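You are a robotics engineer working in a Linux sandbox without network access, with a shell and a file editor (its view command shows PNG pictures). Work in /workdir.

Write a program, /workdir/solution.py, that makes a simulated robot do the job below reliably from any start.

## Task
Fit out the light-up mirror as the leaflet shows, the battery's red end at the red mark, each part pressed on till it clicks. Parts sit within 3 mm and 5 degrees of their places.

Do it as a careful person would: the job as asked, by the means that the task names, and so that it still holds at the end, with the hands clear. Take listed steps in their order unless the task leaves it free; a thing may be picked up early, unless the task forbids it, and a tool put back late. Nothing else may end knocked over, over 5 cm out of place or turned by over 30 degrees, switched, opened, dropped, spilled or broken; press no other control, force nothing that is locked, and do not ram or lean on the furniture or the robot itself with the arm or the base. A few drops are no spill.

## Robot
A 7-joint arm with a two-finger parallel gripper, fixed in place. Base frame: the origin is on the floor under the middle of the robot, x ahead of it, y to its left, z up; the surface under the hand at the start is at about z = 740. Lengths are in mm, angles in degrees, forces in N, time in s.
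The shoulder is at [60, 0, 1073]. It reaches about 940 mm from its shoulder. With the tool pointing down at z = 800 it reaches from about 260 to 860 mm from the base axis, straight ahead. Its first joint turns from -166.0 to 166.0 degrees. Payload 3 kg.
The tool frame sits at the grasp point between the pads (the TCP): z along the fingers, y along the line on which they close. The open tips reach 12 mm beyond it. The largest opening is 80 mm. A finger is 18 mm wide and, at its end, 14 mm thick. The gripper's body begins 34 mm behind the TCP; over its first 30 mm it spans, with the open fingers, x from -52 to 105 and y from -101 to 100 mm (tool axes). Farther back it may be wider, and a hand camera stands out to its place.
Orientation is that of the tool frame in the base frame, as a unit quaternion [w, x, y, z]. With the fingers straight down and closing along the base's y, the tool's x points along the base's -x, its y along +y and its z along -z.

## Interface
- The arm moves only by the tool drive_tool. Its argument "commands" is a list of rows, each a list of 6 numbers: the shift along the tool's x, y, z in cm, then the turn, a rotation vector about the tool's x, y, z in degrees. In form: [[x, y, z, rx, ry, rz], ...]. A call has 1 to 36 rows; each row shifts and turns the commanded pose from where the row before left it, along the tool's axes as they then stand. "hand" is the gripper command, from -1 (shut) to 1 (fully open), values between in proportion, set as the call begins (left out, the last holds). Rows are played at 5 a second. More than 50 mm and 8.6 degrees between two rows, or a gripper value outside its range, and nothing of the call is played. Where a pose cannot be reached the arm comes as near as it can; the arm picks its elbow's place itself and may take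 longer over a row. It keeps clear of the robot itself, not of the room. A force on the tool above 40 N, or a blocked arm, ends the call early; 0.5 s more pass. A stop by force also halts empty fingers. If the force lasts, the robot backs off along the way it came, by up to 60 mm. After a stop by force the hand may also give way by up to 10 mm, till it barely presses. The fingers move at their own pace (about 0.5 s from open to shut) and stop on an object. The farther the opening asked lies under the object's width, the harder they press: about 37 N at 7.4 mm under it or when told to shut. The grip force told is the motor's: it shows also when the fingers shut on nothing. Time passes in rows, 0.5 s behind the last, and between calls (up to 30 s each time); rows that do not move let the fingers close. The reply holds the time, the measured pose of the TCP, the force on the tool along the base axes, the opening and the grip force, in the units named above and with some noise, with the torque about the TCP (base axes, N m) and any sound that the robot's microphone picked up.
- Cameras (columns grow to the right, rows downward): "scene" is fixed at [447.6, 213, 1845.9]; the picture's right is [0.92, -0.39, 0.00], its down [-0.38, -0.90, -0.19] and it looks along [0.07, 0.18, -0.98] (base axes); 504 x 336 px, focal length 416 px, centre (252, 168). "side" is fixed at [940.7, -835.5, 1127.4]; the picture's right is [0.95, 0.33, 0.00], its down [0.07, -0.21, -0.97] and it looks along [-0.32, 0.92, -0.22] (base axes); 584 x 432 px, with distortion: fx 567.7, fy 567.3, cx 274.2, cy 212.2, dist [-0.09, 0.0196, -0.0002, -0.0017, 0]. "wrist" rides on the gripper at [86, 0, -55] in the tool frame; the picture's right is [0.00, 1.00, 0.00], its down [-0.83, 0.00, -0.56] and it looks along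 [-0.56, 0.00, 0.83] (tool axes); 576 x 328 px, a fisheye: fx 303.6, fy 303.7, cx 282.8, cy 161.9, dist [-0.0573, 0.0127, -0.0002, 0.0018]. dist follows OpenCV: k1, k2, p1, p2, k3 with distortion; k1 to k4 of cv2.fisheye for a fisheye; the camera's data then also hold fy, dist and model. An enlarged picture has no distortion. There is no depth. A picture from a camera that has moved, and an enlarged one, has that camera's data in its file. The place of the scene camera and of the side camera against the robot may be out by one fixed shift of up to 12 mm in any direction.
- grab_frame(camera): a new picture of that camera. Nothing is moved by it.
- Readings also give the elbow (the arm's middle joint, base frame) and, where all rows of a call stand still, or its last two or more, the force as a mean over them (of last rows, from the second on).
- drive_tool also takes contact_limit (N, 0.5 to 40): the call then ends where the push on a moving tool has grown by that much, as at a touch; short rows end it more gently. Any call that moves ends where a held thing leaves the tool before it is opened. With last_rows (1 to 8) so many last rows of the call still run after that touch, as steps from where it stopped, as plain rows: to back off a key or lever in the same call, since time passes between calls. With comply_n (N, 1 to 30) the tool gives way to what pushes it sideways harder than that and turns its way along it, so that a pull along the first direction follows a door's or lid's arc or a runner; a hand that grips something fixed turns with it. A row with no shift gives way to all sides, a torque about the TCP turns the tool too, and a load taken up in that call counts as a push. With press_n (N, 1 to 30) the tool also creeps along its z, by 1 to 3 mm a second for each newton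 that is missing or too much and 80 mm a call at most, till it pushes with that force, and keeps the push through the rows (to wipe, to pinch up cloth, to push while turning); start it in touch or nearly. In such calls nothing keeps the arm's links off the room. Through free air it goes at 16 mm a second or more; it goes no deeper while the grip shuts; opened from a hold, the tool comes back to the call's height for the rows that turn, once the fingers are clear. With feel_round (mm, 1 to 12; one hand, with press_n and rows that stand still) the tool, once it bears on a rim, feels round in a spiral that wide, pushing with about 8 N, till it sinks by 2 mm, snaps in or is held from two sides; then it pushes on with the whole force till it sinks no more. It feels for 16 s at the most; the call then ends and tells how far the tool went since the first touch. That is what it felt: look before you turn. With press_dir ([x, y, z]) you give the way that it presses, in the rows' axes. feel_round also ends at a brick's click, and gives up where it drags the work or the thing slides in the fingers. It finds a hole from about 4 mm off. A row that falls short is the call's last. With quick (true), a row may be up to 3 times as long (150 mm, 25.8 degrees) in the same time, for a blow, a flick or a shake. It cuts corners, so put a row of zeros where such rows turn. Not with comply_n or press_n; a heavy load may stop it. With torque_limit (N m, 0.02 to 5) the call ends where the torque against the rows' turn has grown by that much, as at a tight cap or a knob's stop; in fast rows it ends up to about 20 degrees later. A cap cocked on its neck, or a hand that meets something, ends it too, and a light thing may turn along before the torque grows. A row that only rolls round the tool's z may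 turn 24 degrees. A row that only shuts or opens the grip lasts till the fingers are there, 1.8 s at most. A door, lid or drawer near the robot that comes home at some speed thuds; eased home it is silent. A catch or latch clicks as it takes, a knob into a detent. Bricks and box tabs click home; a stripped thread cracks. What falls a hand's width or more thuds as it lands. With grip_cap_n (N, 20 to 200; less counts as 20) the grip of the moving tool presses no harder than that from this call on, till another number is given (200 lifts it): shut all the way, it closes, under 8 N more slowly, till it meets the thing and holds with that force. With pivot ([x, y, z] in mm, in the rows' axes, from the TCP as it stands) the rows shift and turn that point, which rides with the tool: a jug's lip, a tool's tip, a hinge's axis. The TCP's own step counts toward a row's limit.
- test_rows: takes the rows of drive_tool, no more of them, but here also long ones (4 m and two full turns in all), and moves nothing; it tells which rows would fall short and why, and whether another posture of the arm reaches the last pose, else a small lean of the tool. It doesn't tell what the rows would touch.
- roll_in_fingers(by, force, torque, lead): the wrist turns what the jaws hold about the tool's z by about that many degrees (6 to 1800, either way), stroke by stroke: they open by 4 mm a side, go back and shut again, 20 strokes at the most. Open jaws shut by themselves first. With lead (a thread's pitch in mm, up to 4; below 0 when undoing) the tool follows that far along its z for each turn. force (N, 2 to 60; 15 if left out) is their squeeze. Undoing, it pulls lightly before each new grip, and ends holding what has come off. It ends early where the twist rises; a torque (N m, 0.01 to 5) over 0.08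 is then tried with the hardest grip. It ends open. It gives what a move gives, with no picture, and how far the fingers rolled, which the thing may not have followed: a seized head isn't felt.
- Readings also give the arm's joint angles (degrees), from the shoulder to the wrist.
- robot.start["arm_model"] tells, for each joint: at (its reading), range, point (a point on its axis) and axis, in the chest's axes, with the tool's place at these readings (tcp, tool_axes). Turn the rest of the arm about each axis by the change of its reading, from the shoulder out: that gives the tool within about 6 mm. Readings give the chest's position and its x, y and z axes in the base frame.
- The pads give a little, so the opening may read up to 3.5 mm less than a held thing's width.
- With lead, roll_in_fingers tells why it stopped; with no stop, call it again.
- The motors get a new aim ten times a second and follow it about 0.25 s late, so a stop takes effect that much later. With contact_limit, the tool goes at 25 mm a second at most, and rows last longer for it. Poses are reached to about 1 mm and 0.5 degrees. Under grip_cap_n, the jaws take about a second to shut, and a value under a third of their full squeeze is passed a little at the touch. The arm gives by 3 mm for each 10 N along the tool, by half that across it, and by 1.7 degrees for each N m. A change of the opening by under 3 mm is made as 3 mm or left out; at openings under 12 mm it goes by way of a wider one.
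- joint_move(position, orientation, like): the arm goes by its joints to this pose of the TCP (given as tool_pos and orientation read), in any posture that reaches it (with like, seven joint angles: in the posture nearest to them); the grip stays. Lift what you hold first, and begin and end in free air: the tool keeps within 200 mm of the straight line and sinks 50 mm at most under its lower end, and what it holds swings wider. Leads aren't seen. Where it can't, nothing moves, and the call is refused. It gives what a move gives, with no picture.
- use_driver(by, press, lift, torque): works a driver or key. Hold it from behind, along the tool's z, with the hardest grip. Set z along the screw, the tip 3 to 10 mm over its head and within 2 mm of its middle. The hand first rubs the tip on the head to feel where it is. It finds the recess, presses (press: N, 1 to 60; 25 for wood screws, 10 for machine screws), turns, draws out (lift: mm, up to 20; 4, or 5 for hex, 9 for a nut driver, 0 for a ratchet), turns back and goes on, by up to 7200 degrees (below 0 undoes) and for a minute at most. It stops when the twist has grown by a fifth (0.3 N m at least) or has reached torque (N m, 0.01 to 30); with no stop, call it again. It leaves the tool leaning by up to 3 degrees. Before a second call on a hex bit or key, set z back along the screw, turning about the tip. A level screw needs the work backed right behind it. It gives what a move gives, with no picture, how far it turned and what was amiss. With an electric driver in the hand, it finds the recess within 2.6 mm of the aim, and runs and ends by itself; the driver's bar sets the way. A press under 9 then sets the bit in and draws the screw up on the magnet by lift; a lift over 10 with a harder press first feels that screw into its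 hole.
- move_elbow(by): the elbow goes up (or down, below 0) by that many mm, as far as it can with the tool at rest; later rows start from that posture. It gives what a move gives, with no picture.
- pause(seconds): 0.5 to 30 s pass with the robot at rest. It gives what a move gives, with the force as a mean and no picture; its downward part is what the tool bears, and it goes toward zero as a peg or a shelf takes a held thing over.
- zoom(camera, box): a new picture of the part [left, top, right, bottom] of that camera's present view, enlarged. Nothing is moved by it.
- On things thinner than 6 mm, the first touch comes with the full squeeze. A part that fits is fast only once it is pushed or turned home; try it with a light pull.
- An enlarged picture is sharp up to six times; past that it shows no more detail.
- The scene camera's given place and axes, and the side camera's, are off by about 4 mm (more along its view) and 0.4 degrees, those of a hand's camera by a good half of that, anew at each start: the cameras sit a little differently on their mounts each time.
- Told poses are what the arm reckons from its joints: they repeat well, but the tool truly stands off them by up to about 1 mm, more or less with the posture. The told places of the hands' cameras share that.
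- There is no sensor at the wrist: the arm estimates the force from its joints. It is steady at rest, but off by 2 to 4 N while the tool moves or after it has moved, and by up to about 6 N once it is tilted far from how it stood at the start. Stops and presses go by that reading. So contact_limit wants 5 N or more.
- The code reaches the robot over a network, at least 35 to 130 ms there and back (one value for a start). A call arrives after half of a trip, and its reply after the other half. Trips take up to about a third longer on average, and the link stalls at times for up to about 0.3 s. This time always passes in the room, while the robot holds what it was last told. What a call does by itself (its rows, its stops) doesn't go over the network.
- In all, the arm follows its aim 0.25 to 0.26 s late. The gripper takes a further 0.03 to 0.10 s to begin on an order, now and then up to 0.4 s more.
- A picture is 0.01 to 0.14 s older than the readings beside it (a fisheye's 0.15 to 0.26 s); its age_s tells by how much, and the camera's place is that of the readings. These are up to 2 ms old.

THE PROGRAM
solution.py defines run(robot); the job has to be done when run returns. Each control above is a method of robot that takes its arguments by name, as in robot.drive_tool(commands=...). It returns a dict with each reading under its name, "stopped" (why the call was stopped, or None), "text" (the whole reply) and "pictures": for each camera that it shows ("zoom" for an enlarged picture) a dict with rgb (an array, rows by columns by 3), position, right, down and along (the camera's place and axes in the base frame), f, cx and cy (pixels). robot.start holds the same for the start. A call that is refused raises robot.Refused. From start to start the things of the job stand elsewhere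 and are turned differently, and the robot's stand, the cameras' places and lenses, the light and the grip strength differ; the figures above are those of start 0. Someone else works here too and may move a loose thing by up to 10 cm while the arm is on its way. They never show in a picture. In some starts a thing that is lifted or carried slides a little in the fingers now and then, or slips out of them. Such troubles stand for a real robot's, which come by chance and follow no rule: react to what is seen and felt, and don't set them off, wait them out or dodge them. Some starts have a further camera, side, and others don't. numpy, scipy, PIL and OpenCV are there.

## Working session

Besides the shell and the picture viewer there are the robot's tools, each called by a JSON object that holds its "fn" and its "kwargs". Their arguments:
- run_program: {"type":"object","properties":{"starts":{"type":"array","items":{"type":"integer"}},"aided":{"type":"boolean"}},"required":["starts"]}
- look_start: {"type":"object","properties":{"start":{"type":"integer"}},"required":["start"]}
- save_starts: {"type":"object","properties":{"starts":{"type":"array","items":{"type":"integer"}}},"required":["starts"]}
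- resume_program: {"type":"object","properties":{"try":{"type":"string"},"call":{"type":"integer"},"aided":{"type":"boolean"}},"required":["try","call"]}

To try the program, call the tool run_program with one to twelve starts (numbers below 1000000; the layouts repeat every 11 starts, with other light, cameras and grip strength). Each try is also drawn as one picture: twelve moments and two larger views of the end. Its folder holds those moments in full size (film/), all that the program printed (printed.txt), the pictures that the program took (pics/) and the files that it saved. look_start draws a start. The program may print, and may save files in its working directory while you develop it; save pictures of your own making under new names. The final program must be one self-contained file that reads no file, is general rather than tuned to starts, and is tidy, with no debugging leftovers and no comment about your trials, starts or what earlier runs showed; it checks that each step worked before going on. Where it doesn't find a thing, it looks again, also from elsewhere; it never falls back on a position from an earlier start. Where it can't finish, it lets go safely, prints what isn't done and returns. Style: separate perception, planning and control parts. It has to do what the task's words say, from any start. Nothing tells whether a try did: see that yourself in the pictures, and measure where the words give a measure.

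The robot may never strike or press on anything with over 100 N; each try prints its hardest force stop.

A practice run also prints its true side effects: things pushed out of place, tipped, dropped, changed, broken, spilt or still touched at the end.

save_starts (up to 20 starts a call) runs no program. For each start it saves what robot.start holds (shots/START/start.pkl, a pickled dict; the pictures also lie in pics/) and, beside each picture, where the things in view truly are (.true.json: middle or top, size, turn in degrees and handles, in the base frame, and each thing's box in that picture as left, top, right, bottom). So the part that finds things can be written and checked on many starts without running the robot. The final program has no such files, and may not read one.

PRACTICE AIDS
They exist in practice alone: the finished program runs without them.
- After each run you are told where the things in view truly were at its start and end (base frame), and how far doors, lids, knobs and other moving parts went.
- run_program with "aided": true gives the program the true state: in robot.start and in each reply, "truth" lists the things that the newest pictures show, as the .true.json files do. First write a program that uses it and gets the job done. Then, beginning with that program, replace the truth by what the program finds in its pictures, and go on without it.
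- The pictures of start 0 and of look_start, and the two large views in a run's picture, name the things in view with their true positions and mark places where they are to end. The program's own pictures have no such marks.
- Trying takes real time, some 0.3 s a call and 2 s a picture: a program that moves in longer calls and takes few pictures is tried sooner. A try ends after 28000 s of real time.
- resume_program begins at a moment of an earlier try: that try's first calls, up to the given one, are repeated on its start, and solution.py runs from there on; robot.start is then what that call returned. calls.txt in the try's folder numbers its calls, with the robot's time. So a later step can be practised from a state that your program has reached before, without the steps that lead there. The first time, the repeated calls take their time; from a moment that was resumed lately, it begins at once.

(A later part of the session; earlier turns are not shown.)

```bash
cd /workdir; cat src/60_job.py | sed -n 1,420p
```

```text
# ======================================================================================
# The job
# ======================================================================================


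class Job:
    def __init__(self, robot):
        self.arm = Arm(robot)
        self.eyes = Eyes(robot, self.arm)
        self.layout = Layout(find_table(self.eyes.scene))
        self.kinematics = Kinematics(robot.start)
        self.planner = Planner(self.kinematics, self.layout)
        self.calibrated = False
        self.surveyed = False  # whether the frame has been looked for afresh since the last part went on
        self.carrying = None   # the move under way while a part is in the hand
        self.doubtful = []     # a seat that may hold a part which has not clicked
        self.refuted = []      # sightings that a closer look did not bear out

    def run(self):
        for kind in PARTS:
            while self.layout.empty_seats(kind):
                self.persist(kind)

    def persist(self, kind):
        """Fits one more part of the kind, taking stock after each setback."""
        for attempt in range(8):
            try:
                if attempt or not self.calibrated:
                    self.let_go()
                    self.take_stock()
                return self.fit_one(kind)
            except SETBACKS as setback:
                print(f"{kind.name}: {setback}")
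        raise DeadEnd(f"no {kind.name} would go on")

    # Getting about

    def go(self, goal):
        """Moves the tool to the goal, or to a safe height over it, clear of everything known."""
        arm, cloud = self.arm, hand(self.arm.gap)
        if self.carrying:
            hull = self.carrying.part.kind.shape.hull
            cloud = np.vstack([cloud, apply(inverse(self.carrying.grasp.hold), hull[::len(hull) // 100 + 1])])
        goal = self.planner.aloft(goal, cloud)
        path = self.planner.route(arm.tool, arm.posture, goal, cloud, bool(self.carrying))
        if path is not None:
            arm.travel([arm.tool, path[0]], path, [path[-1], goal], pace=35 if self.carrying else 45)
        if np.linalg.norm(arm.tool[:3, 3] - goal[:3, 3]) > 12 or angle_between(arm.tool, goal) > 5:
            self.planner.failed.append(goal)
            raise Setback("the arm did not get there")
        sag = self.kinematics.sag(arm.posture, goal)
        if sag > 40:
            arm.raise_elbow(sag)
        self.check_grip()
        return goal

    def face(self, target, distance, pitch, yaws=range(0, 360, 20)):
        """Takes the hand's camera to where it faces the target; False if there is no such place."""
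        tool = self.planner.vantage(target, distance, self.eyes.mount, pitch, np.array(yaws), self.arm.tool)
        if tool is not None:
            self.go(tool)
        return tool is not None

    def park(self, elsewhere=False):
        self.go(self.planner.parking(self.eyes.scene.eye, self.arm.tool, self.arm.tool if elsewhere else None))

    def check_grip(self):
        if self.carrying and not self.arm.holds(self.carrying.grasp):
            raise Setback("the part slipped out")

    def let_go(self):
        """Lays down what the hand holds, where it was taken from, and lifts the hand clear."""
        if self.carrying and self.arm.holds(self.carrying.grasp):
            self.lay_down(replace(self.carrying, put=self.carrying.pick))
        self.carrying = None
        if self.arm.state["grip_force"] > 3:
            self.arm.set_gap(self.arm.gap + RELEASE)
        self.clear_off()

    def clear_off(self):
        """Lifts the empty hand straight up to a safe height."""
        arm = self.arm
        arm.rise(max(self.planner.aloft(arm.tool, hand(arm.gap))[2, 3] - arm.tool[2, 3], 35 * bool(self.doubtful)))

    # Looking

    def survey(self, elsewhere=False):
        """Reads the layout from the scene camera; returns the picture, or None if it shows no frame."""
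        self.park(elsewhere)
        whole, large = self.eyes.overview()
        self.layout.table = find_table(whole)
        arm = [*self.kinematics.links(self.arm.posture), apply(self.arm.tool, hand(80))]
        return large if read_layout(View(large, self.layout.table, arm), self.layout, self.refuted) else None

    def take_stock(self):
        picture = self.survey() or self.survey(elsewhere=True)
        if picture is None:
            raise Setback("the frame is not to be seen")
        if not self.calibrated:
            self.calibrate(picture)
        self.surveyed = True

    def calibrate(self, overview):
        """Finds both cameras' errors from pictures of the frame taken all round it."""
        rough, sightings = self.layout.frame, []
        facing = self.kinematics.azimuth(rough.middle) + 180
        self.arm.set_gap(80)
        for swing, pitch, distance in ((-110, 0, 250), (-55, -30, 300), (0, 0, 230), (55, -30, 300), (110, 0, 250)):
            if self.face(rough.middle + DECK / 2 * Z, distance, pitch, facing + swing + np.array([-10, 0, 10])):
                camera = self.eyes.close_up(rough.middle, 400)
                marks = frame_marks(camera, rough, self.eyes.finger_blockers())
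                sightings += [(self.arm.tool, camera, *marks)] if marks else []
        if len(sightings) < 3:
            raise Setback("the frame is not where it was seen")
        error, frame, misfit = solve_mounting(sightings, rough, self.eyes.mount)
        if misfit > 3:
            raise Setback("the pictures of the frame disagree")
        self.eyes.wrist_error, self.layout.frame, self.calibrated = error, frame, True
        self.eyes.scene_error = solve_scene(overview, frame, rough)
        overview.pose = self.eyes.scene_error @ overview.pose
        self.layout.table = apply(self.eyes.scene_error, self.layout.table) * [1, 1, 0] + TABLE_TOP * Z
        read_layout(View(overview, self.layout.table), self.layout, self.refuted)

    def inspect(self, move):
        """Looks at the part from just behind the grasp and returns it as it truly lies."""
        self.arm.set_gap(move.gap + 12)
        self.go(self.planner.looking(move.pick))
        part = self.look_at(move.part)
        if part.kind.telltale and abs(part.pose[2, 2]) < 0.5:
            ends = bearing(part.pose[:3, 2]) + np.array([-25, 0, 25, 155, 180, 205])
            part = self.look_at(part) if self.face(part.middle, 170, 10, ends) else part
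        return part

    def look_at(self, part):
        """Puts right the layout's entry for a loose part by a picture from where the hand is."""
        camera = self.eyes.close_up(part.middle, 55 + part.kind.size.max())
        seen, quality = examine(camera, part, self.eyes.finger_blockers())
        self.layout.loose.remove(part)
        if quality < 0.5:
            self.refuted.append(part)
            raise Setback("the part is not where it was seen")
        self.layout.loose.append(seen)
        return seen

    def loose(self, kind):
        return [part for part in self.layout.loose if part.kind is kind]

    def sweep(self, kind):
        """Looks over the table with the hand's camera until it sees a part of the kind."""
        self.arm.set_gap(80)
        for spot in self.planner.lookouts():
            if not self.loose(kind) and self.face(spot, 330, -30):
                view = View(self.eyes.close_up(spot, 500), self.layout.table, self.eyes.finger_blockers())
                self.layout.loose += [part for part in sight_parts(view, self.layout, self.refuted) if part.kind is kind]

    def sight_frame(self, near, blockers):
        """The frame's pose, as exact as it can be had round a point on it."""
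        camera = self.eyes.close_up(near, 400)
        frame, quality = track_frame(camera, self.layout, near, [*self.eyes.finger_blockers(), *blockers])
        if quality < (0.42 if self.surveyed else 0.65):
            raise Setback("the frame is not where it was")
        if quality > 0.55 and np.linalg.norm(apply(frame @ inverse(self.layout.frame.pose), near) - near) > 2.5:
            self.layout.frame = Thing(FRAME, flat(*frame[:2, 3], TABLE_TOP, yaw_of(frame)))
        return frame

    def stands_in(self, kind, seat):
        """Whether the hand's camera shows a part of the kind standing in the seat, home or not."""
        part = self.layout.seated(kind, seat)
        if not self.face(part.middle, 170, 0):
            return False
        part = Thing(kind, self.sight_frame(part.middle, [part.hull]) @ shift(*seat))
        camera = self.eyes.close_up(part.middle, 55 + kind.size.max())
        offset, quality = seat_offset(camera, part, self.eyes.finger_blockers())
        return quality > 0.7 and np.linalg.norm(offset[:2]) < 3 and offset[2] > -3

    # Handling parts

    def fit_one(self, kind):
        if self.press_stray(kind, self.doubtful):
            return
        if not self.loose(kind):
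            self.survey(elsewhere=True)
        if not self.loose(kind):
            self.sweep(kind)
        if not self.loose(kind) and self.press_stray(kind, self.layout.empty_seats(kind)):
            return
        parts, seat = self.loose(kind), self.planner.next_seat(kind)
        if not parts:
            raise Setback("none is to be seen")
        for _ in range(6):
            move = self.confirmed_move(parts, seat)
            self.pick(move)
            if move.seat:
                return self.fit(move)
            parts = [self.lay_down(move)]
        raise Setback("no good grasp came of laying it down")

    def confirmed_move(self, parts, seat):
        """The next move, planned anew on a close look at its part until the two agree."""
        looked = None
        for _ in range(4):
            move = self.planner.next_move(parts, seat)
            if move is None:
                self.refuted += parts
                break
            if looked and np.linalg.norm(move.part.middle - looked.part.middle) < 10:
                return move
            looked, parts = move, [self.inspect(move)]
        raise Setback("no way to take it was found")

    def pick(self, move):
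        arm = self.arm
        arm.set_gap(move.gap)
        arm.settle(self.go(move.pick))
        if arm.lower(move.pick, 8, 5) > 2.5:
            self.planner.failed.append(move.pick)
            raise Setback("the hand met something on its way down")
        hold = squared(move.grasp.hold @ inverse(move.pick) @ arm.tool, move.grasp.hold)
        arm.set_gap(0)
        if not arm.holds(move.grasp):
            arm.set_gap(move.gap)
            raise Setback("the fingers did not close on the part")
        move.put, move.grasp = move.put @ inverse(move.grasp.hold) @ hold, replace(move.grasp, hold=hold)
        self.carrying = move
        self.layout.loose.remove(move.part)

    def lay_down(self, move):
        """Sets the part down at the move's end and returns it."""
        self.go(move.put)
        for limit in (7, 9, 12):
            if self.arm.lower(move.put, limit, 5) < 5:
                break
        self.check_grip()
        part = self.held().settled(floor_under(self.held().middle, [self.layout.frame]))
        self.arm.set_gap(move.gap)
        self.carrying = None
        self.layout.loose.append(part)
        self.clear_off()
        return part

    def held(self):
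        """The part in the hand."""
        return Thing(self.carrying.part.kind, self.arm.tool @ inverse(self.carrying.grasp.hold))

    def fit(self, move):
        """Carries the part to its seat and presses it on till it clicks."""
        arm, clicks, self.doubtful = self.arm, self.arm.clicks, [move.seat]
        for nudge in (0, 0, 1.3, -1.3):
            height = self.insert(move, nudge)
            if arm.clicks > clicks or height < 3:
                break
            self.check_grip()
        else:
            raise Setback("it did not go into its seat")
        if arm.clicks == clicks and arm.holds(move.grasp):
            self.sight_frame(self.held().middle, [self.held().hull])
        if arm.clicks > clicks:
            self.record(move.part.kind, move.seat)
        self.carrying = None
        arm.rise(max(0.0, 0.2 * arm.load - 1))
        arm.set_gap(move.grasp.width + RELEASE)
        self.clear_off()
        if arm.clicks == clicks:
            raise Setback("no click was heard")

    def line_up(self, move):
        """Brings the part over its seat; returns the tool's pose that seats it, as the pictures have it."""
        kind, arm = move.part.kind, self.arm
        for _ in range(3):
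            place = inverse(self.layout.frame.pose) @ move.put @ inverse(move.grasp.hold)
            self.go(raised(move.put, kind.entry + 12))
            held = self.held()
            frame = self.sight_frame(self.layout.seated(kind, move.seat).middle, [held.hull])
            seen, quality = track_held(self.eyes.close_up(held.middle, 45 + kind.size.max()), held, arm.tool, arm.gap)
            if quality < 0.45:
                break
            if np.abs(Thing(kind, seen).hull - held.hull).max() < 2.5 and angle_between(seen, held.pose) < 4:
                move.put = self.layout.frame.pose @ place @ move.grasp.hold
                return frame @ place @ inverse(seen) @ arm.tool
            move.grasp = replace(move.grasp, hold=squared(inverse(seen) @ arm.tool, move.grasp.hold))
            cost, move.put = self.planner.seating(kind, move.seat, move.grasp, Terrain(self.layout))
            if cost == np.inf:
                break
        raise Setback("the part has shifted in the fingers")

    def insert(self, move, nudge):
        """Presses the held part into its seat, aiming so far to the camera's side; returns the height left.

        The full push comes only once the part has entered the seat.
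        """
        arm, goal = self.arm, self.line_up(move)
        goal = shift(*nudge * heading(yaw_of(goal))) @ goal
        mouth = raised(goal, move.part.kind.entry + 4)
        if arm.lower(mouth, 8, 5) > 3:
            raise Setback("the hand met something on its way down")
        arm.settle(mouth)
        if arm.lower(raised(goal, -1), 7, 2) > 4:
            arm.push(15, 1)
        if arm.tool[2, 3] - goal[2, 3] > 6:
            arm.rub(20)
            arm.lower(raised(goal, -1), 12, 1)
        if arm.tool[2, 3] - goal[2, 3] < 7:
            arm.push(31, 0.7)
        return arm.tool[2, 3] - goal[2, 3]

    def press_stray(self, kind, seats):
        """Presses home a part that has come to stand in one of the seats; False if there is none."""
        for seat in seats:
            self.arm.set_gap(60)
            if self.stands_in(kind, seat):
                self.poke(kind, seat)
                return True
        self.doubtful = []
        return False

    def poke(self, kind, seat):
        """Presses a part that stands in its seat home with the shut fingertips."""
        arm, part, clicks = self.arm, self.layout.seated(kind, seat), self.arm.clicks
        self.layout.loose = [other for other in self.layout.loose if not overlap(part, other)]
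        goal = self.planner.poking(part)
        self.layout.loose.append(Thing(kind, raised(part.pose, kind.entry)))
        self.go(raised(goal, kind.entry + 12))
        self.layout.loose.pop()
        arm.set_gap(0)
        arm.lower(raised(goal, -2), 7, 3)
        arm.push(34, 0.7)
        height = arm.tool[2, 3] - goal[2, 3]
        arm.rise(20)
        if arm.clicks == clicks and abs(height) > 2.5:
            raise Setback("it does not press home")
        self.record(kind, seat)

    def record(self, kind, seat):
        self.layout.fitted.append((kind, seat))
        self.doubtful, self.surveyed = [], False

    def report(self):
        for kind in PARTS:
            if self.layout.empty_seats(kind):
                print(f"Not done: {len(self.layout.empty_seats(kind))} x {kind.name}.")


def run(robot):
    job = Job(robot)
    for step in (job.run, job.let_go, job.park):
        try:
            step()
        except (DeadEnd, *SETBACKS) as reason:
            print(f"Stopped: {reason}.")
    job.report()
```

```bash
cd /workdir/dev; for s in 301 302 303 304 305 307; do echo "== $s"; grep -E '^(lamp|globe|battery|cover|button|knob|Stopped|Traceback|Not)|POKE|INJECT|SWE' ../runs/030_start$s/printed.txt | cut -c1-150 | tail -22; done
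```

```text
== 301
  SWEEP button 1600.8
  SWEPT [[827.3, 446.1, 747.0]] 1625.2
button: no way to take it was found
  INJECT drop button [417.0, 387.0, 842.0]
button: the part slipped out
  SWEEP button 1695.5
  SWEPT [[442.5, 232.9, 747.0]] 1720.9
button: no way to take it was found
button: the part is not where it was seen
  SWEEP button 1774.2
  SWEPT [[367.6, 318.1, 773.0]] 1802.9
button: the part is not where it was seen
  SWEEP button 1826.1
  SWEPT [[576.5, 388.7, 773.0]] 1853.0
button: the part is not where it was seen
  SWEEP button 1875.3
  SWEPT [[588.0, 378.6, 747.0]] 1902.2
button: no way to take it was found
button: the part is not where it was seen
Stopped: no button would go on.
Not done: 1 x button.
Not done: 1 x knob.
== 302
lamp: the part slipped out
  INJECT drop lamp [705.0, -50.0, 822.0]
lamp: the part slipped out
  INJECT drop globe [324.0, 451.0, 840.0]
globe: the part slipped out
  INJECT frame [1.4, -25.0, -0.0] 0
globe: it did not go into its seat
  INJECT frame [-15.2, 19.8, 0.0] 0
globe: the frame is not where it was
globe: the arm did not get there
globe: the arm did not get there
globe: the arm did not get there
globe: the arm did not get there
globe: the arm did not get there
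globe: the arm did not get there
globe: the arm did not get there
Stopped: no globe would go on.
Not done: 7 x globe.
Not done: 1 x battery.
Not done: 1 x cover.
Not done: 1 x button.
Not done: 1 x knob.
== 303
  INJECT drop globe [361.0, 425.0, 842.0]
globe: the part slipped out
  INJECT drop globe [510.0, 269.0, 843.0]
globe: the part slipped out
  INJECT frame [-20.5, -14.3, 0.0] 3
globe: the frame is not where it was
  SWEEP globe 1508.5
  SWEPT [[519.4, 268.1, 784.2]] 1540.6
  INJECT drop battery [452.0, 213.0, 850.0]
battery: the part slipped out
battery: no way to take it was found
battery: no way to take it was found
battery: no way to take it was found
battery: no way to take it was found
battery: no way to take it was found
battery: no way to take it was found
battery: no way to take it was found
Stopped: no battery would go on.
Not done: 1 x battery.
Not done: 1 x cover.
Not done: 1 x button.
Not done: 1 x knob.
== 304
globe: the part slipped out
  INJECT frame [6.0, 0.6, 0.0] -12
button: the frame is not where it was
  INJECT drop button [776.0, 65.0, 842.0]
button: the part slipped out
  SWEEP button 1573.9
  SWEPT [[569.9, -29.1, 773.0]] 1594.8
button: the part is not where it was seen
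button: the part is not where it was seen
button: the part is not where it was seen
  SWEEP button 1663.7
  SWEPT [[588.3, 35.8, 775.0]] 1680.9
button: no way to take it was found
  SWEEP button 1697.7
  SWEPT [[647.7, -98.6, 747.0]] 1715.2
button: no way to take it was found
  SWEEP button 1733.4
  SWEPT [[599.4, -25.3, 775.0]] 1753.9
button: the part is not where it was seen
Stopped: no button would go on.
Not done: 1 x button.
Not done: 1 x knob.
== 305
  INJECT frame [4.5, 4.0, 0.0] -12
lamp: the frame is not where it was
  INJECT frame [-4.2, -4.3, 0.0] -12
lamp: the frame is not where it was
  INJECT drop lamp [402.0, 472.0, 838.0]
lamp: the part slipped out
lamp: no way to take it was found
lamp: no way to take it was found
lamp: no way to take it was found
lamp: no way to take it was found
lamp: no way to take it was found
lamp: no way to take it was found
  SWEEP lamp 924.1
  SWEPT [[525.1, 293.6, 748.0]] 959.4
lamp: the part is not where it was seen
Stopped: no lamp would go on.
Not done: 1 x lamp.
Not done: 8 x globe.
Not done: 1 x battery.
Not done: 1 x cover.
Not done: 1 x button.
Not done: 1 x knob.
== 307
  INJECT frame [49.4, -49.6, -0.0] 0
lamp: the frame is not where it was
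  INJECT frame [-8.5, 8.5, 0.0] -12
lamp: the frame is not where it was
cover: the part has shifted in the fingers
  INJECT drop cover [656.0, 60.0, 844.0]
cover: the part slipped out
cover: no way to take it was found
  INJECT frame [-49.7, -49.3, 0.0] 0
cover: the frame is not where it was
  INJECT drop button [607.0, 326.0, 843.0]
button: the part slipped out
button: the arm did not get there
button: no way to take it was found
button: the part is not where it was seen
button: no way to take it was found
button: no way to take it was found
button: the part is not where it was seen
button: no way to take it was found
Stopped: no button would go on.
Not done: 1 x button.
Not done: 1 x knob.
```

```bash
cd /workdir; cat src/10_geometry.py src/20_models.py
```

```text
"""Fits out the light-up mirror in the leaflet's order: lamps, globes, battery, cover, button, knob.

Sections: geometry, models of the things, perception, planning, control, and the job itself.
Lengths are in mm, angles in degrees (joint angles in radians), forces in N, poses are 4 x 4.
"""
from contextlib import suppress
from copy import copy
from dataclasses import dataclass, field, replace
from functools import cache

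import cv2
import numpy as np
from scipy import ndimage, optimize
from scipy.spatial import ConvexHull, QhullError
from scipy.spatial.transform import Rotation, Slerp

# ======================================================================================
# Geometry
# ======================================================================================

X, Y, Z = np.eye(3)


def unit(v):
    v = np.asarray(v, float)
    return v / np.maximum(np.linalg.norm(v, axis=-1, keepdims=True), 1e-12)


def wrap(angle):
    return (angle + 180) % 360 - 180


def pose(axes=np.eye(3), origin=(0, 0, 0)):
    T = np.eye(4)
    T[:3, :3], T[:3, 3] = axes, origin
    return T


def shift(*origin):
    return pose(origin=origin)


def turn(axis, angle):
    return pose(Rotation.from_rotvec(axis * np.radians(angle)).as_matrix())


def screw(x):
    """The pose of a shift x[:3] and a rotation vector x[3:]."""
    return pose(Rotation.from_rotvec(np.radians(x[3:])).as_matrix(), x[:3])


def flat(x, y, z, yaw=0.0):
    """A level pose."""
    c, s = np.cos(np.radians(yaw)), np.sin(np.radians(yaw))
    return np.array([[c, -s, 0, x], [s, c, 0, y], [0, 0, 1, z], [0, 0, 0, 1.0]])


def inverse(T):
    return pose(T[:3, :3].T, -T[:3, :3].T @ T[:3, 3])


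def apply(T, points):
    return np.asarray(points, float) @ T[:3, :3].T + T[:3, 3]


def raised(T, height):
    return shift(0, 0, height) @ T


def bearing(v):
    return np.degrees(np.arctan2(v[..., 1], v[..., 0]))


def heading(angle):
    angle = np.radians(angle)
    return np.stack([np.cos(angle), np.sin(angle), 0 * angle], -1)


def angle_between(A, B):
    return np.degrees(np.arccos(np.clip((np.trace(A[:3, :3].T @ B[:3, :3]) - 1) / 2, -1, 1)))


def tool_pose(origin, yaw, pitch=0.0, roll=0.0):
    """Fingers down; the camera's side faces yaw, pitch lowers that side, roll lowers one finger."""
    angles = np.stack(np.broadcast_arrays(yaw, pitch, roll + 180), -1)
    T = np.tile(np.eye(4), (*angles.shape[:-1], 1, 1))
    T[..., :3, :3], T[..., :3, 3] = Rotation.from_euler("ZYX", angles, degrees=True).as_matrix(), origin
    return T


def yaw_of(tool):
    return bearing(tool[..., :3, 0])


def pitch_of(tool):
    return np.degrees(np.arctan2(-tool[..., 2, 0], np.linalg.norm(tool[..., 2, 1:3], axis=-1) * -np.sign(tool[..., 2, 2])))


def roll_of(tool):
    return np.degrees(np.arctan2(-tool[..., 2, 1], -tool[..., 2, 2]))


def lattice(*axes):
    """Every combination of the axes' values, one in each row."""
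    return np.stack(np.meshgrid(*axes, indexing="ij"), -1).reshape(-1, len(axes))


def spaced(low, high, step):
    return np.linspace(low, high, int(np.ceil(abs(high - low) / step)) + 1)


# ======================================================================================
# Models of the things and of the hand
# ======================================================================================

TABLE_TOP = 740.0
REACH = 1020.0   # from the base's axis; no part lies farther out

# Colour classes, as bits, so that a surface can allow several.
WOOD, WHITE, PINK, DARK, YELLOW, BLUE, RED = (1 << bit for bit in range(7))
GLARE, ANY = WHITE | YELLOW, 127


class Lathe:
    """A solid of revolution about z, from smooth runs of (radius, height) with their colours."""

    def __init__(self, *runs):
        profile, normals, paints = [], [], []
        for run, paint in runs:
            run = np.array(run, float)
            length = np.r_[0, np.cumsum(np.linalg.norm(np.diff(run, axis=0), axis=1))]
            at = spaced(0, length[-1], 1.2)
            profile.append(np.stack([np.interp(at, length, column) for column in run.T], 1))
            normals.append(unit(np.gradient(profile[-1], axis=0))[:, ::-1] * [1, -1])
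            paints += [paint] * len(at)
        self.creases = np.cumsum([len(run) for run in profile])[:-1] - 1
        profile, normals = np.vstack(profile), np.vstack(normals)
        self.radial = heading(np.linspace(0, 360, 73))
        self.mesh = profile[:, None, :1] * self.radial + profile[:, None, 1:] * Z
        self.mesh_normals = normals[:, None, :1] * self.radial + normals[:, None, 1:] * Z
        self.points, self.normals = self.mesh.reshape(-1, 3), self.mesh_normals.reshape(-1, 3)
        self.paints = np.repeat(paints, 73)
        self.areas = np.repeat(profile[:, 0], 73) * 0.1
        self.hull = self.points[ConvexHull(self.points).vertices]
        self.low = profile[:, 1].min() - 1
        corners = np.vstack([profile, profile[::-1] * [-1, 1]]) + [30, -self.low]
        section = cv2.fillPoly(np.zeros((600, 600), np.uint8), [np.rint(corners * 10).astype(np.int32)], 1)
        self.section = cv2.erode(section, np.ones((5, 5)))[:, 300:] > 0

    def contains(self, points):
        row = np.clip((points[..., 2] - self.low) * 10, 0, 599).astype(int)
        column = np.clip(np.hypot(points[..., 0], points[..., 1]) * 10, 0, 299).astype(int)
        return self.section[row, column]

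    def edges(self, eye):
        """Points on the outline and the creases seen from the eye, and their tangents."""
        facing = ((eye - self.mesh) * self.mesh_normals).sum(-1)
        smooth = np.setdiff1d(np.arange(len(facing) - 1), self.creases)
        points, tangents = [], []
        for a, b in ((np.s_[:, :-1], np.s_[:, 1:]), (smooth, smooth + 1)):
            flips = facing[a] * facing[b] < 0
            w = (facing[a][flips] / (facing[a][flips] - facing[b][flips]))[:, None]
            points.append(self.mesh[a][flips] * (1 - w) + self.mesh[b][flips] * w)
            normals = self.mesh_normals[a][flips] * (1 - w) + self.mesh_normals[b][flips] * w
            tangents.append(np.cross(normals, eye - points[-1]))
        for i in self.creases:
            seen = (np.maximum(facing[i], facing[i + 1]) > 0)[:-1:2]
            points.append(self.mesh[i, :-1:2][seen])
            tangents.append(np.cross(Z, self.radial[:-1:2][seen]))
        points, tangents = np.vstack(points), unit(np.vstack(tangents))
        sight = points[:, None] + unit(eye - points)[:, None] * np.arange(0.6, 45, 1.2)[:, None]
        seen = ~self.contains(sight).any(1)
        return points[seen], tangents[seen]


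class Block:
    """A box between two corners; with no height it is a rectangle drawn on a surface."""

    def __init__(self, low, high, paint=lambda points: ANY, step=1.5):
        bounds = np.array([low, high], float).T
        self.hull = lattice(*bounds)
        ticks = [spaced(*pair, step) for pair in bounds]
        points, normals, lines = [], [], []
        for i, j, k in ((0, 1, 2), (1, 2, 0), (2, 0, 1)):
            for side in (0, 1):
                points.append(lattice(*[[bounds[n, side]] if n == i else ticks[n] for n in range(3)]))
                normals += [np.eye(3)[i] * (2 * side - 1)] * len(points[-1])
                for other in (0, 1) if low[2] < high[2] else (1,) if j == 2 else (0, 1):
                    if low[2] == high[2] and i == 2 and side == 0:
                        continue
                    for along in ticks[k][1:-1]:
                        point = np.empty(3)
                        point[[i, j, k]] = bounds[i, side], bounds[j, other], along
                        lines.append([point, np.eye(3)[k], normals[-1], np.eye(3)[j] * (2 * other - 1)])
        self.points, self.normals, self.lines = np.vstack(points), np.array(normals), np.array(lines)
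        self.paints = np.broadcast_to(paint(self.points), len(self.points))
        self.areas = np.full(len(self.points), step ** 2)

    def edges(self, eye):
        points, tangents = self.lines[:, 0], self.lines[:, 1]
        seen = (np.einsum("ik,ijk->ij", eye - points, self.lines[:, 2:]) > 0).any(1)
        return points[seen], tangents[seen]


def arc(radius, centre, first, last):
    return (np.array(centre) + radius * heading(np.linspace(first, last, 40))[:, :2]).tolist()


def faceted(profile, paint):
    """Runs for a Lathe with a crease at every corner of the profile."""
    return [(pair, paint) for pair in zip(profile, profile[1:])]


def slab(length, width, height, paint=lambda points: ANY, step=1.5):
    return Block((-length / 2, -width / 2, 0), (length / 2, width / 2, height), paint, step)


def resting(shape, *turns):
    """The pose of a shape that is turned and then stands on z = 0, its middle over the origin."""
    T = np.linalg.multi_dot([np.eye(4), np.eye(4), *turns])
    middle = apply(T, (shape.hull.min(0) + shape.hull.max(0)) / 2)
    return shift(-middle[0], -middle[1], -apply(T, shape.hull)[:, 2].min()) @ T


@dataclass(eq=False)
class Kind:
    """A sort of thing. Its z points up once it is fitted."""
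    name: str
    shape: object
    colour: int               # its main colour class
    breadth: tuple            # least and greatest radius of that colour's patch, seen from above
    rests: list               # ways it lies on a level surface, the most usual ones first
    usual: int = 2            # how many of these a view from afar has to tell apart
    grip: float = 0.0         # height on its z at which the pads take it
    seats: list = field(default_factory=list)   # its places, in the frame's axes
    spins: tuple = tuple(range(0, 360, 15))     # turns about its z that leave it the same
    entry: float = 0.0        # how far over its place it first meets the frame
    head: object = None       # what shows of it once it is fitted, if not all of it
    telltale: tuple = None    # if its top (1) or underside (-1) alone has marks: which, and how far out in x and y

    def __post_init__(self):
        self.head = self.head or self.shape
        self.rests = [resting(self.shape, *turns) for turns in self.rests]
        self.size = np.ptp(self.shape.hull, axis=0)
        self.middle = self.shape.hull.min(0) + self.size / 2
        self.round = isinstance(self.shape, Lathe)
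        widest = self.shape.hull[np.abs(self.shape.hull[:, 1]) > 0.49 * self.size[1], 2]
        self.waist = (widest.min() + widest.max()) / 2


UPRIGHT, INVERTED, LYING = [], [turn(X, 180)], [turn(Y, 90)]
ON_A_SIDE = [[turn(X, 90)], [turn(X, -90)]]
SOCKETS = [(-116, 100), (-39, 100), (39, 100), (116, 100), (-116, 27), (116, 27), (-116, -46), (116, -46)]
BAY, ON_PIN, DIM_PIN, RED_MARK = (0, -100), (-105, -100), (105, -100), (42, -100)
DECK = 26.0   # height of the frame's top
METAL = ANY & ~YELLOW

LAMP_PIN = faceted([(0, -10), (3.35, -10), (4.35, -9), (4.35, 0)], METAL)
LAMP_HEAD = [*faceted([(4.35, 0), (8, 0), (8, 5.1)], WHITE | PINK | DARK),
             ([(7.9, 5.1), *arc(3.4, (4.5, 14.8), 0, 90), (0, 18.2)], YELLOW)]
LAMP = Kind(
    "lamp", Lathe(*LAMP_PIN, *LAMP_HEAD), YELLOW, (4, 11.5), [LYING], grip=14.5,
    seats=[(*at, DECK + 12) for at in SOCKETS], entry=10, head=Lathe(*LAMP_HEAD))
GLOBE = Kind(
    "globe",
    Lathe(*faceted([(11.9, -16), (11.9, -25), (12.9, -26), (15.3, -26)], WHITE | DARK | PINK),
          ([(15.3, -26), *arc(19.5, (0, 0), -38.3, 90)], WHITE)),
    WHITE, (12, 24), [[turn(Y, tilt)] for tilt in (85.3, 0, 157, 125)], usual=3, grip=0,
    seats=[(*at, DECK + 26) for at in SOCKETS], entry=30)
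GLOBE.rests = [raised(rest, -1.0 * (rest[2, 2] < 0.9)) for rest in GLOBE.rests]   # it lies on a facet
BATTERY = Kind(
    "battery", slab(53.5, 27.6, 22, lambda points: np.where(points[:, 0] > 16.7, RED, BLUE | DARK | WHITE)),
    BLUE, (6, 22), [UPRIGHT, *ON_A_SIDE, INVERTED], grip=22, seats=[(*BAY, DECK - 9)], spins=(0,), entry=9,
    head=Block((-26.75, -13.8, 9), (26.75, 13.8, 22)), telltale=(1, 13, 9))
COVER = Kind(
    "cover", slab(61, 35, 17.7, lambda points: DARK | WHITE),
    DARK, (8, 26), [UPRIGHT, *ON_A_SIDE, INVERTED], grip=16, seats=[(*BAY, DECK)], spins=(0, 180), entry=14,
    telltale=(-1, 25, 12))
BUTTON = Kind(
    "button", Lathe(*faceted([(0, 0), (9, 0), (9, 13), (8, 14), (0, 14)], DARK)),
    DARK, (5, 13), [UPRIGHT, LYING, INVERTED], grip=14, seats=[(*ON_PIN, DECK)], entry=10, telltale=(-1, 4.5, 4.5))
KNOB = Kind(
    "knob", Lathe(*faceted([(0, 0), (11.85, 0), (11.85, 14.8), (10.7, 16), (0, 16)], YELLOW)),
    YELLOW, (7, 17), [UPRIGHT, LYING, INVERTED], grip=16, seats=[(*DIM_PIN, DECK)], entry=12, telltale=(-1, 5.5, 5.5))
PARTS = [LAMP, GLOBE, BATTERY, COVER, BUTTON, KNOB]


def frame_paint(points):
    to_socket = np.linalg.norm(points[:, None, :2] - np.array(SOCKETS), axis=-1).min(1)
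    inner = (np.abs(points[:, :2] - [0, -20]) < [135, 105]).all(1)
    return np.where(inner | (to_socket < 25), ANY, WHITE | PINK)


FRAME = Kind("frame", slab(296, 266, DECK, frame_paint, 2.5), ANY & ~WOOD, (90, 170), [UPRIGHT], spins=(0, 90, 180, 270))
RACK = Kind("rack", slab(172, 88, 15, lambda points: DARK, 2.5), DARK, (30, 55), [UPRIGHT], spins=(0, 180))
LEAFLET = Kind("leaflet", slab(420, 297, 0, lambda points: ANY & ~WOOD, 2.5), ANY & ~WOOD, (55, 220),
               [[turn(X, 60)]], spins=(0,))

SOCKET = Lathe(*faceted([(11.5, 0), (11.5, 11), (10.5, 12), (5.75, 12), (4.75, 11), (4.75, 0)], YELLOW))
FITTINGS = [(SOCKET, shift(*at, DECK)) for at in SOCKETS] + [
    (Lathe(*faceted([(3, 0), (3, height - 1), (2, height), (0, height)], METAL)), shift(*at, DECK))
    for at, height in ((ON_PIN, 10), (DIM_PIN, 12))]
MARKINGS = [(slab(176, 138, 0), shift(0, 3, DECK + 0.4)), (slab(170, 132, 0), shift(0, 3, DECK + 1.2)),
            (slab(55.2, 29.5, 0), shift(*BAY, DECK - 0.4)), (slab(9.6, 17.6, 0), shift(*RED_MARK, DECK))]


@dataclass(eq=False)
class Thing:
    kind: Kind
    pose: np.ndarray

    @property
    def middle(self):
        return apply(self.pose, self.kind.middle)

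    @property
    def solid(self):
        return self.kind.shape, self.pose

    @property
    def hull(self):
        return apply(self.pose, self.kind.shape.hull)

    @property
    def rest(self):
        """Which of its kind's ways of lying it is in."""
        axes = slice(2, 3) if self.kind.round else slice(0, 3)
        return int(np.argmin([np.linalg.norm((rest - self.pose)[2, axes]) for rest in self.kind.rests]))

    @property
    def floor(self):
        """The height of the surface that it lies on."""
        return self.pose[2, 3] - self.kind.rests[self.rest][2, 3]

    @property
    def stands_round(self):
        return self.kind.round and abs(self.pose[2, 2]) > 0.97

    def settled(self, floor):
        """The thing as it comes to rest on a level floor."""
        lying = self.kind.rests[self.rest]
        rolls = self.kind.round and not self.stands_round
        ahead = self.pose[:3, 2] if rolls else (self.pose @ inverse(lying))[:3, 0]
        return Thing(self.kind, flat(*self.middle[:2], floor, bearing(ahead)) @ lying)


@dataclass
class Layout:
    """What is known of the table and the things on it."""
    table: np.ndarray
    frame: Thing = None
    rack: Thing = None
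    leaflet: Thing = None
    clutter: np.ndarray = field(default_factory=lambda: np.empty((0, 3)))
    loose: list = field(default_factory=list)
    fitted: list = field(default_factory=list)   # (kind, seat) of each part that has clicked home

    def empty_seats(self, kind):
        return [seat for seat in kind.seats if (kind, seat) not in self.fitted]

    def seated(self, kind, seat):
        return Thing(kind, self.frame.pose @ shift(*seat))

    def on_frame(self):
        """The fitted parts that show, as solids in the frame's axes."""
        return list({seat[:2]: (kind.head, shift(*seat)) for kind, seat in self.fitted}.values())

    def inset(self, points):
        """How far points lie inside the table's edge."""
        sides = ConvexHull(self.table[:, :2]).equations
        return -(points[..., :2] @ sides[:, :2].T + sides[:, 2]).max(-1)


PAD_CENTRE = 3.0   # along the tool's z
FINGER = Block((-9, 0, -34), (9, 14, 12), step=3.5).points
GRIPPER_BODY = np.vstack([
    Block((-20, -101, -50), (20, 101, -34), step=9).points,
    Block((-31, -101, -107), (31, 101, -50), step=14).points,
    Block((-52, -30, -84), (-20, 30, -46), step=8).points,
    Block((20, -15, -100), (100, 15, -72), step=10).points,
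    apply(shift(86, 0, -57.6) @ turn(Y, -34), Block((-13, -13, -24), (13, 13, 0), step=6.5).points),
    Block((-44, -40, -160), (44, 40, -107), step=14).points,
    Block((-88, -25, -140), (88, 25, -112), step=12).points])


def fingers(gap):
    """Points on each of the two fingers, in the tool's axes."""
    x, y, z = FINGER.T
    return [np.c_[x, side * (gap / 2 + y * np.interp(z, [-24, 12], [26 / 14, 1])), z] for side in (-1, 1)]


def hand(gap):
    return np.vstack([*fingers(gap), GRIPPER_BODY])
```

```bash
cd /workdir; cat src/31_camera.py src/32_edges.py
```

```text
# ======================================================================================
# Perception
# ======================================================================================


class Camera:
    """A picture with the place and the lens it was taken with."""

    def __init__(self, data):
        self.rgb = data["rgb"]
        axes = Rotation.from_matrix(np.array([data["right"], data["down"], data["along"]]).T)
        self.pose = pose(axes.as_matrix(), data["position"])
        self.focal = np.array([data["f"], data.get("fy", data["f"])], float)
        self.centre = np.array([data["cx"], data["cy"]], float)
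        self.fisheye = data["dist"] if data.get("model") == "fisheye" else None
        self._tone = None

    @property
    def eye(self):
        return self.pose[:3, 3]

    @property
    def size(self):
        return np.array(self.rgb.shape[1::-1])

    @property
    def tone(self):
        if self._tone is None:
            self._tone = cv2.GaussianBlur(self.rgb.astype(np.float32), (0, 0), 0.8)
        return self._tone

    def depth(self, points):
        return (points - self.eye) @ self.pose[:3, 2]

    def scale_at(self, points):
        """Pixels per mm."""
        return self.focal[0] / self.depth(points)

    def project(self, points):
        local = (np.asarray(points, float) - self.eye) @ self.pose[:3, :3]
        if self.fisheye is None:
            return local[..., :2] / np.maximum(local[..., 2:], 1) * self.focal + self.centre
        off_axis = np.arctan2(np.linalg.norm(local[..., :2], axis=-1), local[..., 2])
        bent = off_axis * np.polyval([*self.fisheye[::-1], 1], off_axis ** 2)
        return unit(local[..., :2]) * bent[..., None] * self.focal + self.centre

    def hit(self, pixels, height):
        """Where the rays of pixels meet a level plane (pictures without distortion)."""
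        xy = (np.asarray(pixels, float) - self.centre) / self.focal
        rays = xy @ self.pose[:3, :2].T + self.pose[:3, 2]
        return self.eye + rays * ((height - self.eye[2]) / np.minimum(rays[..., 2:], -1e-3))

    def shows(self, points, border=4):
        pixels = self.project(points)
        return ((pixels > border) & (pixels < self.size - border)).all(-1) & (self.depth(points) > 10)


def sample(image, pixels):
    """The image's values at pixel positions; pixel centres lie at halves."""
    where = (pixels.reshape(len(pixels), -1, 2) - 0.5).astype(np.float32)
    values = cv2.remap(image, where, None, cv2.INTER_LINEAR, borderMode=cv2.BORDER_REPLICATE)
    return values.reshape(pixels.shape[:-1] + image.shape[2:])


def stitch(whole, tiles, zoom):
    """One large picture from enlarged parts of a camera's view, matched in exposure."""
    large = copy(whole)
    large.focal, large.centre, large._tone = whole.focal * zoom, whole.centre * zoom, None
    size = np.rint(whole.size * zoom).astype(int)
    large.rgb = cv2.resize(whole.rgb, tuple(size), interpolation=cv2.INTER_LINEAR)
    for tile in tiles:
        scale = large.focal / tile.focal
        offset = large.centre - 0.5 - (tile.centre - 0.5) * scale
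        warp = np.c_[np.diag(scale), offset]
        pixels = lattice(*[np.linspace(4, n - 4, 40) for n in tile.size])
        there = sample(whole.tone, (pixels * scale + offset) / zoom)
        gain = np.median((there + 1) / (sample(tile.tone, pixels) + 1), axis=0)
        matched = (tile.rgb * gain).clip(0, 255).astype(np.uint8)
        cv2.warpAffine(matched, warp, tuple(size), large.rgb, cv2.INTER_LINEAR, cv2.BORDER_TRANSPARENT)
    return large


def silhouette(camera, points):
    """The convex outline of points in the picture."""
    return cv2.convexHull(np.rint(camera.project(points) - 0.5).clip(-9999, 9999).astype(np.int32))


def visible_edges(camera, solids, blockers=()):
    """The solids' edges that the picture shows; each solid is a shape and its pose.

    Solids hide those behind them, and blockers (clouds of points) hide everything.
    """
    width, height = camera.size
    hidden = np.zeros((height, width), np.uint8)
    for cloud in blockers:
        outline = silhouette(camera, cloud[camera.depth(cloud) > 5])
        cv2.polylines(cv2.fillConvexPoly(hidden, outline, 1), [outline], True, 1, 9)
    found = [np.empty((0, 6))]
    for shape, T in sorted(solids, key=lambda solid: draw_order(camera, *solid)):
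        hull = apply(T, shape.hull)
        if isinstance(shape, Lathe) and not camera.shows(hull).any():
            continue
        points, tangents = shape.edges(apply(inverse(T), camera.eye))
        edges = np.hstack([apply(T, points), tangents @ T[:3, :3].T])
        edges = edges[camera.shows(edges[:, :3])]
        columns, rows = camera.project(edges[:, :3]).astype(int).T
        found.append(edges[hidden[rows, columns] == 0])
        if np.ptp(shape.hull[:, 2]) > 0 and (camera.depth(hull) > 5).all():
            cv2.fillConvexPoly(hidden, silhouette(camera, hull), 1)
    return np.hsplit(np.vstack(found), 2)


def draw_order(camera, shape, T):
    """Near things first, then what is drawn on the frame, then the frame's body."""
    layer = 2 if shape is FRAME.shape else int(np.ptp(shape.hull[:, 2]) == 0)
    return layer, np.linalg.norm(apply(T, shape.hull.mean(0)) - camera.eye)


class Probe:
    """The picture's contrast across a model's edges, up to reach pixels on either side."""

    def __init__(self, camera, points, tangents, reach):
        self.pixels = camera.project(points)
        along = unit(camera.project(points + 0.1 * tangents) - self.pixels)
        self.across, self.reach = along[:, ::-1] * [1, -1], int(reach) + 2
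        steps = np.arange(-self.reach - 1, self.reach + 2)[:, None, None]
        where = (self.pixels[:, None, None] + self.across[:, None, None] * steps
                 + along[:, None, None] * np.array([-1.5, 0, 1.5])[:, None])
        profile = sample(camera.tone, where).mean(2)
        self.slope = np.linalg.norm(profile[:, 2:] - profile[:, :-2], axis=-1)
        self.contrast = self.slope / (profile[:, 1:-1].mean(-1) + 25)

    def normal_part(self, rates):
        return np.einsum("ik,ikd->id", self.across, rates)

    def votes(self, offsets, blur):
        """For each row of offsets, how much edge lies there."""
        strength = self.contrast / (self.contrast + 0.15)
        strength -= ndimage.minimum_filter1d(strength, 9, axis=1)
        strength = ndimage.maximum_filter1d(strength, 2 * int(blur) + 1, axis=1)
        strength = ndimage.gaussian_filter1d(strength, 0.6 * blur, axis=1)
        strength[:, [0, -1]] = strength.mean()
        columns = np.rint(offsets + self.reach).astype(int).clip(0, 2 * self.reach)
        return strength[np.arange(len(strength)), columns].sum(1)

    def nearest(self):
        """The offset of the nearest clear edge at each point, and that edge's contrast."""
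        slope, rows = self.slope, np.arange(len(self.slope))
        peaks = (slope[:, 1:-1] >= slope[:, :-2]) & (slope[:, 1:-1] > slope[:, 2:])
        contrast, offsets = self.contrast[:, 1:-1] * peaks, np.arange(1 - self.reach, self.reach)
        best = (contrast / (contrast + 0.15) * np.exp(-0.5 * (offsets / (0.35 * self.reach)) ** 2)).argmax(1)
        before, at, after = (slope[rows, best + k] for k in range(3))
        fraction = 0.5 * (before - after) / np.minimum(before - 2 * at + after, -1e-6)
        return offsets[best] + fraction.clip(-1, 1), contrast[rows, best]


def likeliest(tried):
    """Of pairs of a finding and its quality, the best."""
    return max(tried, key=lambda entry: entry[1], default=(None, 0))


def robust_step(jacobian, offsets, contrast, span):
    """The change that brings a model's edges onto the picture's."""
    change = np.zeros(jacobian.shape[1])
    for _ in range(8):
        weights = (contrast / (contrast + 0.1)) ** 2 / (1 + (offsets - jacobian @ change) ** 2)
        change = np.linalg.solve((jacobian.T * weights) @ jacobian + np.diag(4 / span ** 2),
                                 (jacobian.T * weights) @ offsets)
    return change


def edge_rates(camera, solids, motion, x, blockers):
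    """The visible edges after motion(x), their tangents, and how fast their pixels move with x."""
    moved = motion(x)
    points, tangents = visible_edges(camera, [(shape, moved @ T) for shape, T in solids], blockers)
    nudged = [camera.project(apply(motion(x + step) @ inverse(moved), points)) for step in 0.02 * np.eye(len(x))]
    return points, tangents, (np.stack(nudged, -1) - camera.project(points)[..., None]) / 0.02


def fit_edges(camera, solids, motion, span, blockers=(), rounds=3):
    """Finds how solids have moved: the x, each within its span, for which motion(x) fits best.

    Returns x and its quality, the share of the visible edges that the picture bears out.
    """
    span = np.array(span, float)
    x, quality, count = np.zeros(len(span)), 0.0, {2: 21, 3: 13, 4: 9, 5: 7, 6: 5}[len(span)]
    grid = lattice(*[np.linspace(-1, 1, count)] * len(span))
    for stage in range(rounds + 2):
        points, tangents, rates = edge_rates(camera, solids, motion, x, blockers)
        if len(points) < 12:
            return x, 0.0
        if stage < rounds:
            points, tangents, rates = (rows[::len(rates) // 500 + 1] for rows in (points, tangents, rates))
            window = span * 0.4 ** stage
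            reach = np.percentile((np.linalg.norm(rates, axis=1) * window).sum(1), 80)
            probe = Probe(camera, points, tangents, np.clip(reach, 4, 120))
            jacobian = probe.normal_part(rates)
            blur = max(1.0, np.median(np.abs(jacobian * window).sum(1)) / (count - 1))
            x = x + window * grid[probe.votes((grid * window) @ jacobian.T, blur).argmax()]
        else:
            probe = Probe(camera, points, tangents, 4)
            jacobian, (offsets, contrast) = probe.normal_part(rates), probe.nearest()
            change = robust_step(jacobian, offsets, contrast, span)
            tolerance = np.clip(0.3 * camera.scale_at(points), 1.6, 2.2)
            x, quality = x + change, np.mean((np.abs(offsets - jacobian @ change) < tolerance) & (contrast > 0.05))
    return x, quality


def tempered(x, jacobian, spread):
    """Draws x towards zero in the ways that edges tell poorly; a clear change loosens that pull."""
    information, believed = 64 * jacobian.T @ jacobian / max(len(jacobian), 1), 0 * x
    for _ in range(4):
        variance = spread ** 2 * (1 + np.mean((believed / spread) ** 2))
        believed = np.linalg.solve(information + np.diag(1 / variance), information @ x)
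    return believed


def track(camera, solids, motion, spread, starts, blockers):
    """Like fit_edges for solids that are usually off by the spread, and now and then near one of the starts."""
    def fit(start, rounds):
        x, quality = fit_edges(camera, solids, lambda x: motion(start + x), 4 * spread, blockers, rounds)
        return start + x, quality

    spread = np.array(spread, float)
    x, quality = fit(0 * spread, 3)
    if quality < 0.75:
        other, better = likeliest(fit(start, 2) for start in starts)
        x = other if better > quality + 0.08 else x
    x, quality = fit(x, 2)
    points, tangents, rates = edge_rates(camera, solids, motion, x, blockers)
    if len(points):
        x = tempered(x, Probe(camera, points, tangents, 1).normal_part(rates) / camera.scale_at(points)[:, None], spread)
    return x, quality


def sliding(thing):
    """A thing's motion on its surface: a shift and, unless it makes no difference, a turn."""
    centre = shift(*thing.middle)
    return lambda x: centre @ flat(x[0], x[1], 0, *x[2:]) @ inverse(centre)


def solids_of(thing, fitted=()):
    """The solids that a thing shows; for the frame, with the parts fitted to it."""
    if thing.kind is not FRAME:
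        return [thing.solid]
    return [thing.solid] + [(shape, thing.pose @ T) for shape, T in [*FITTINGS, *MARKINGS, *fitted]]


def locate(camera, thing, reach, swing, blockers=(), fitted=(), rounds=3):
    """The thing where its edges are seen, within reach and swing of where it is thought to be."""
    span = [reach, reach] if thing.stands_round else [reach, reach, swing]
    x, quality = fit_edges(camera, solids_of(thing, fitted), sliding(thing), span, blockers, rounds)
    return Thing(thing.kind, sliding(thing)(x) @ thing.pose), quality
```

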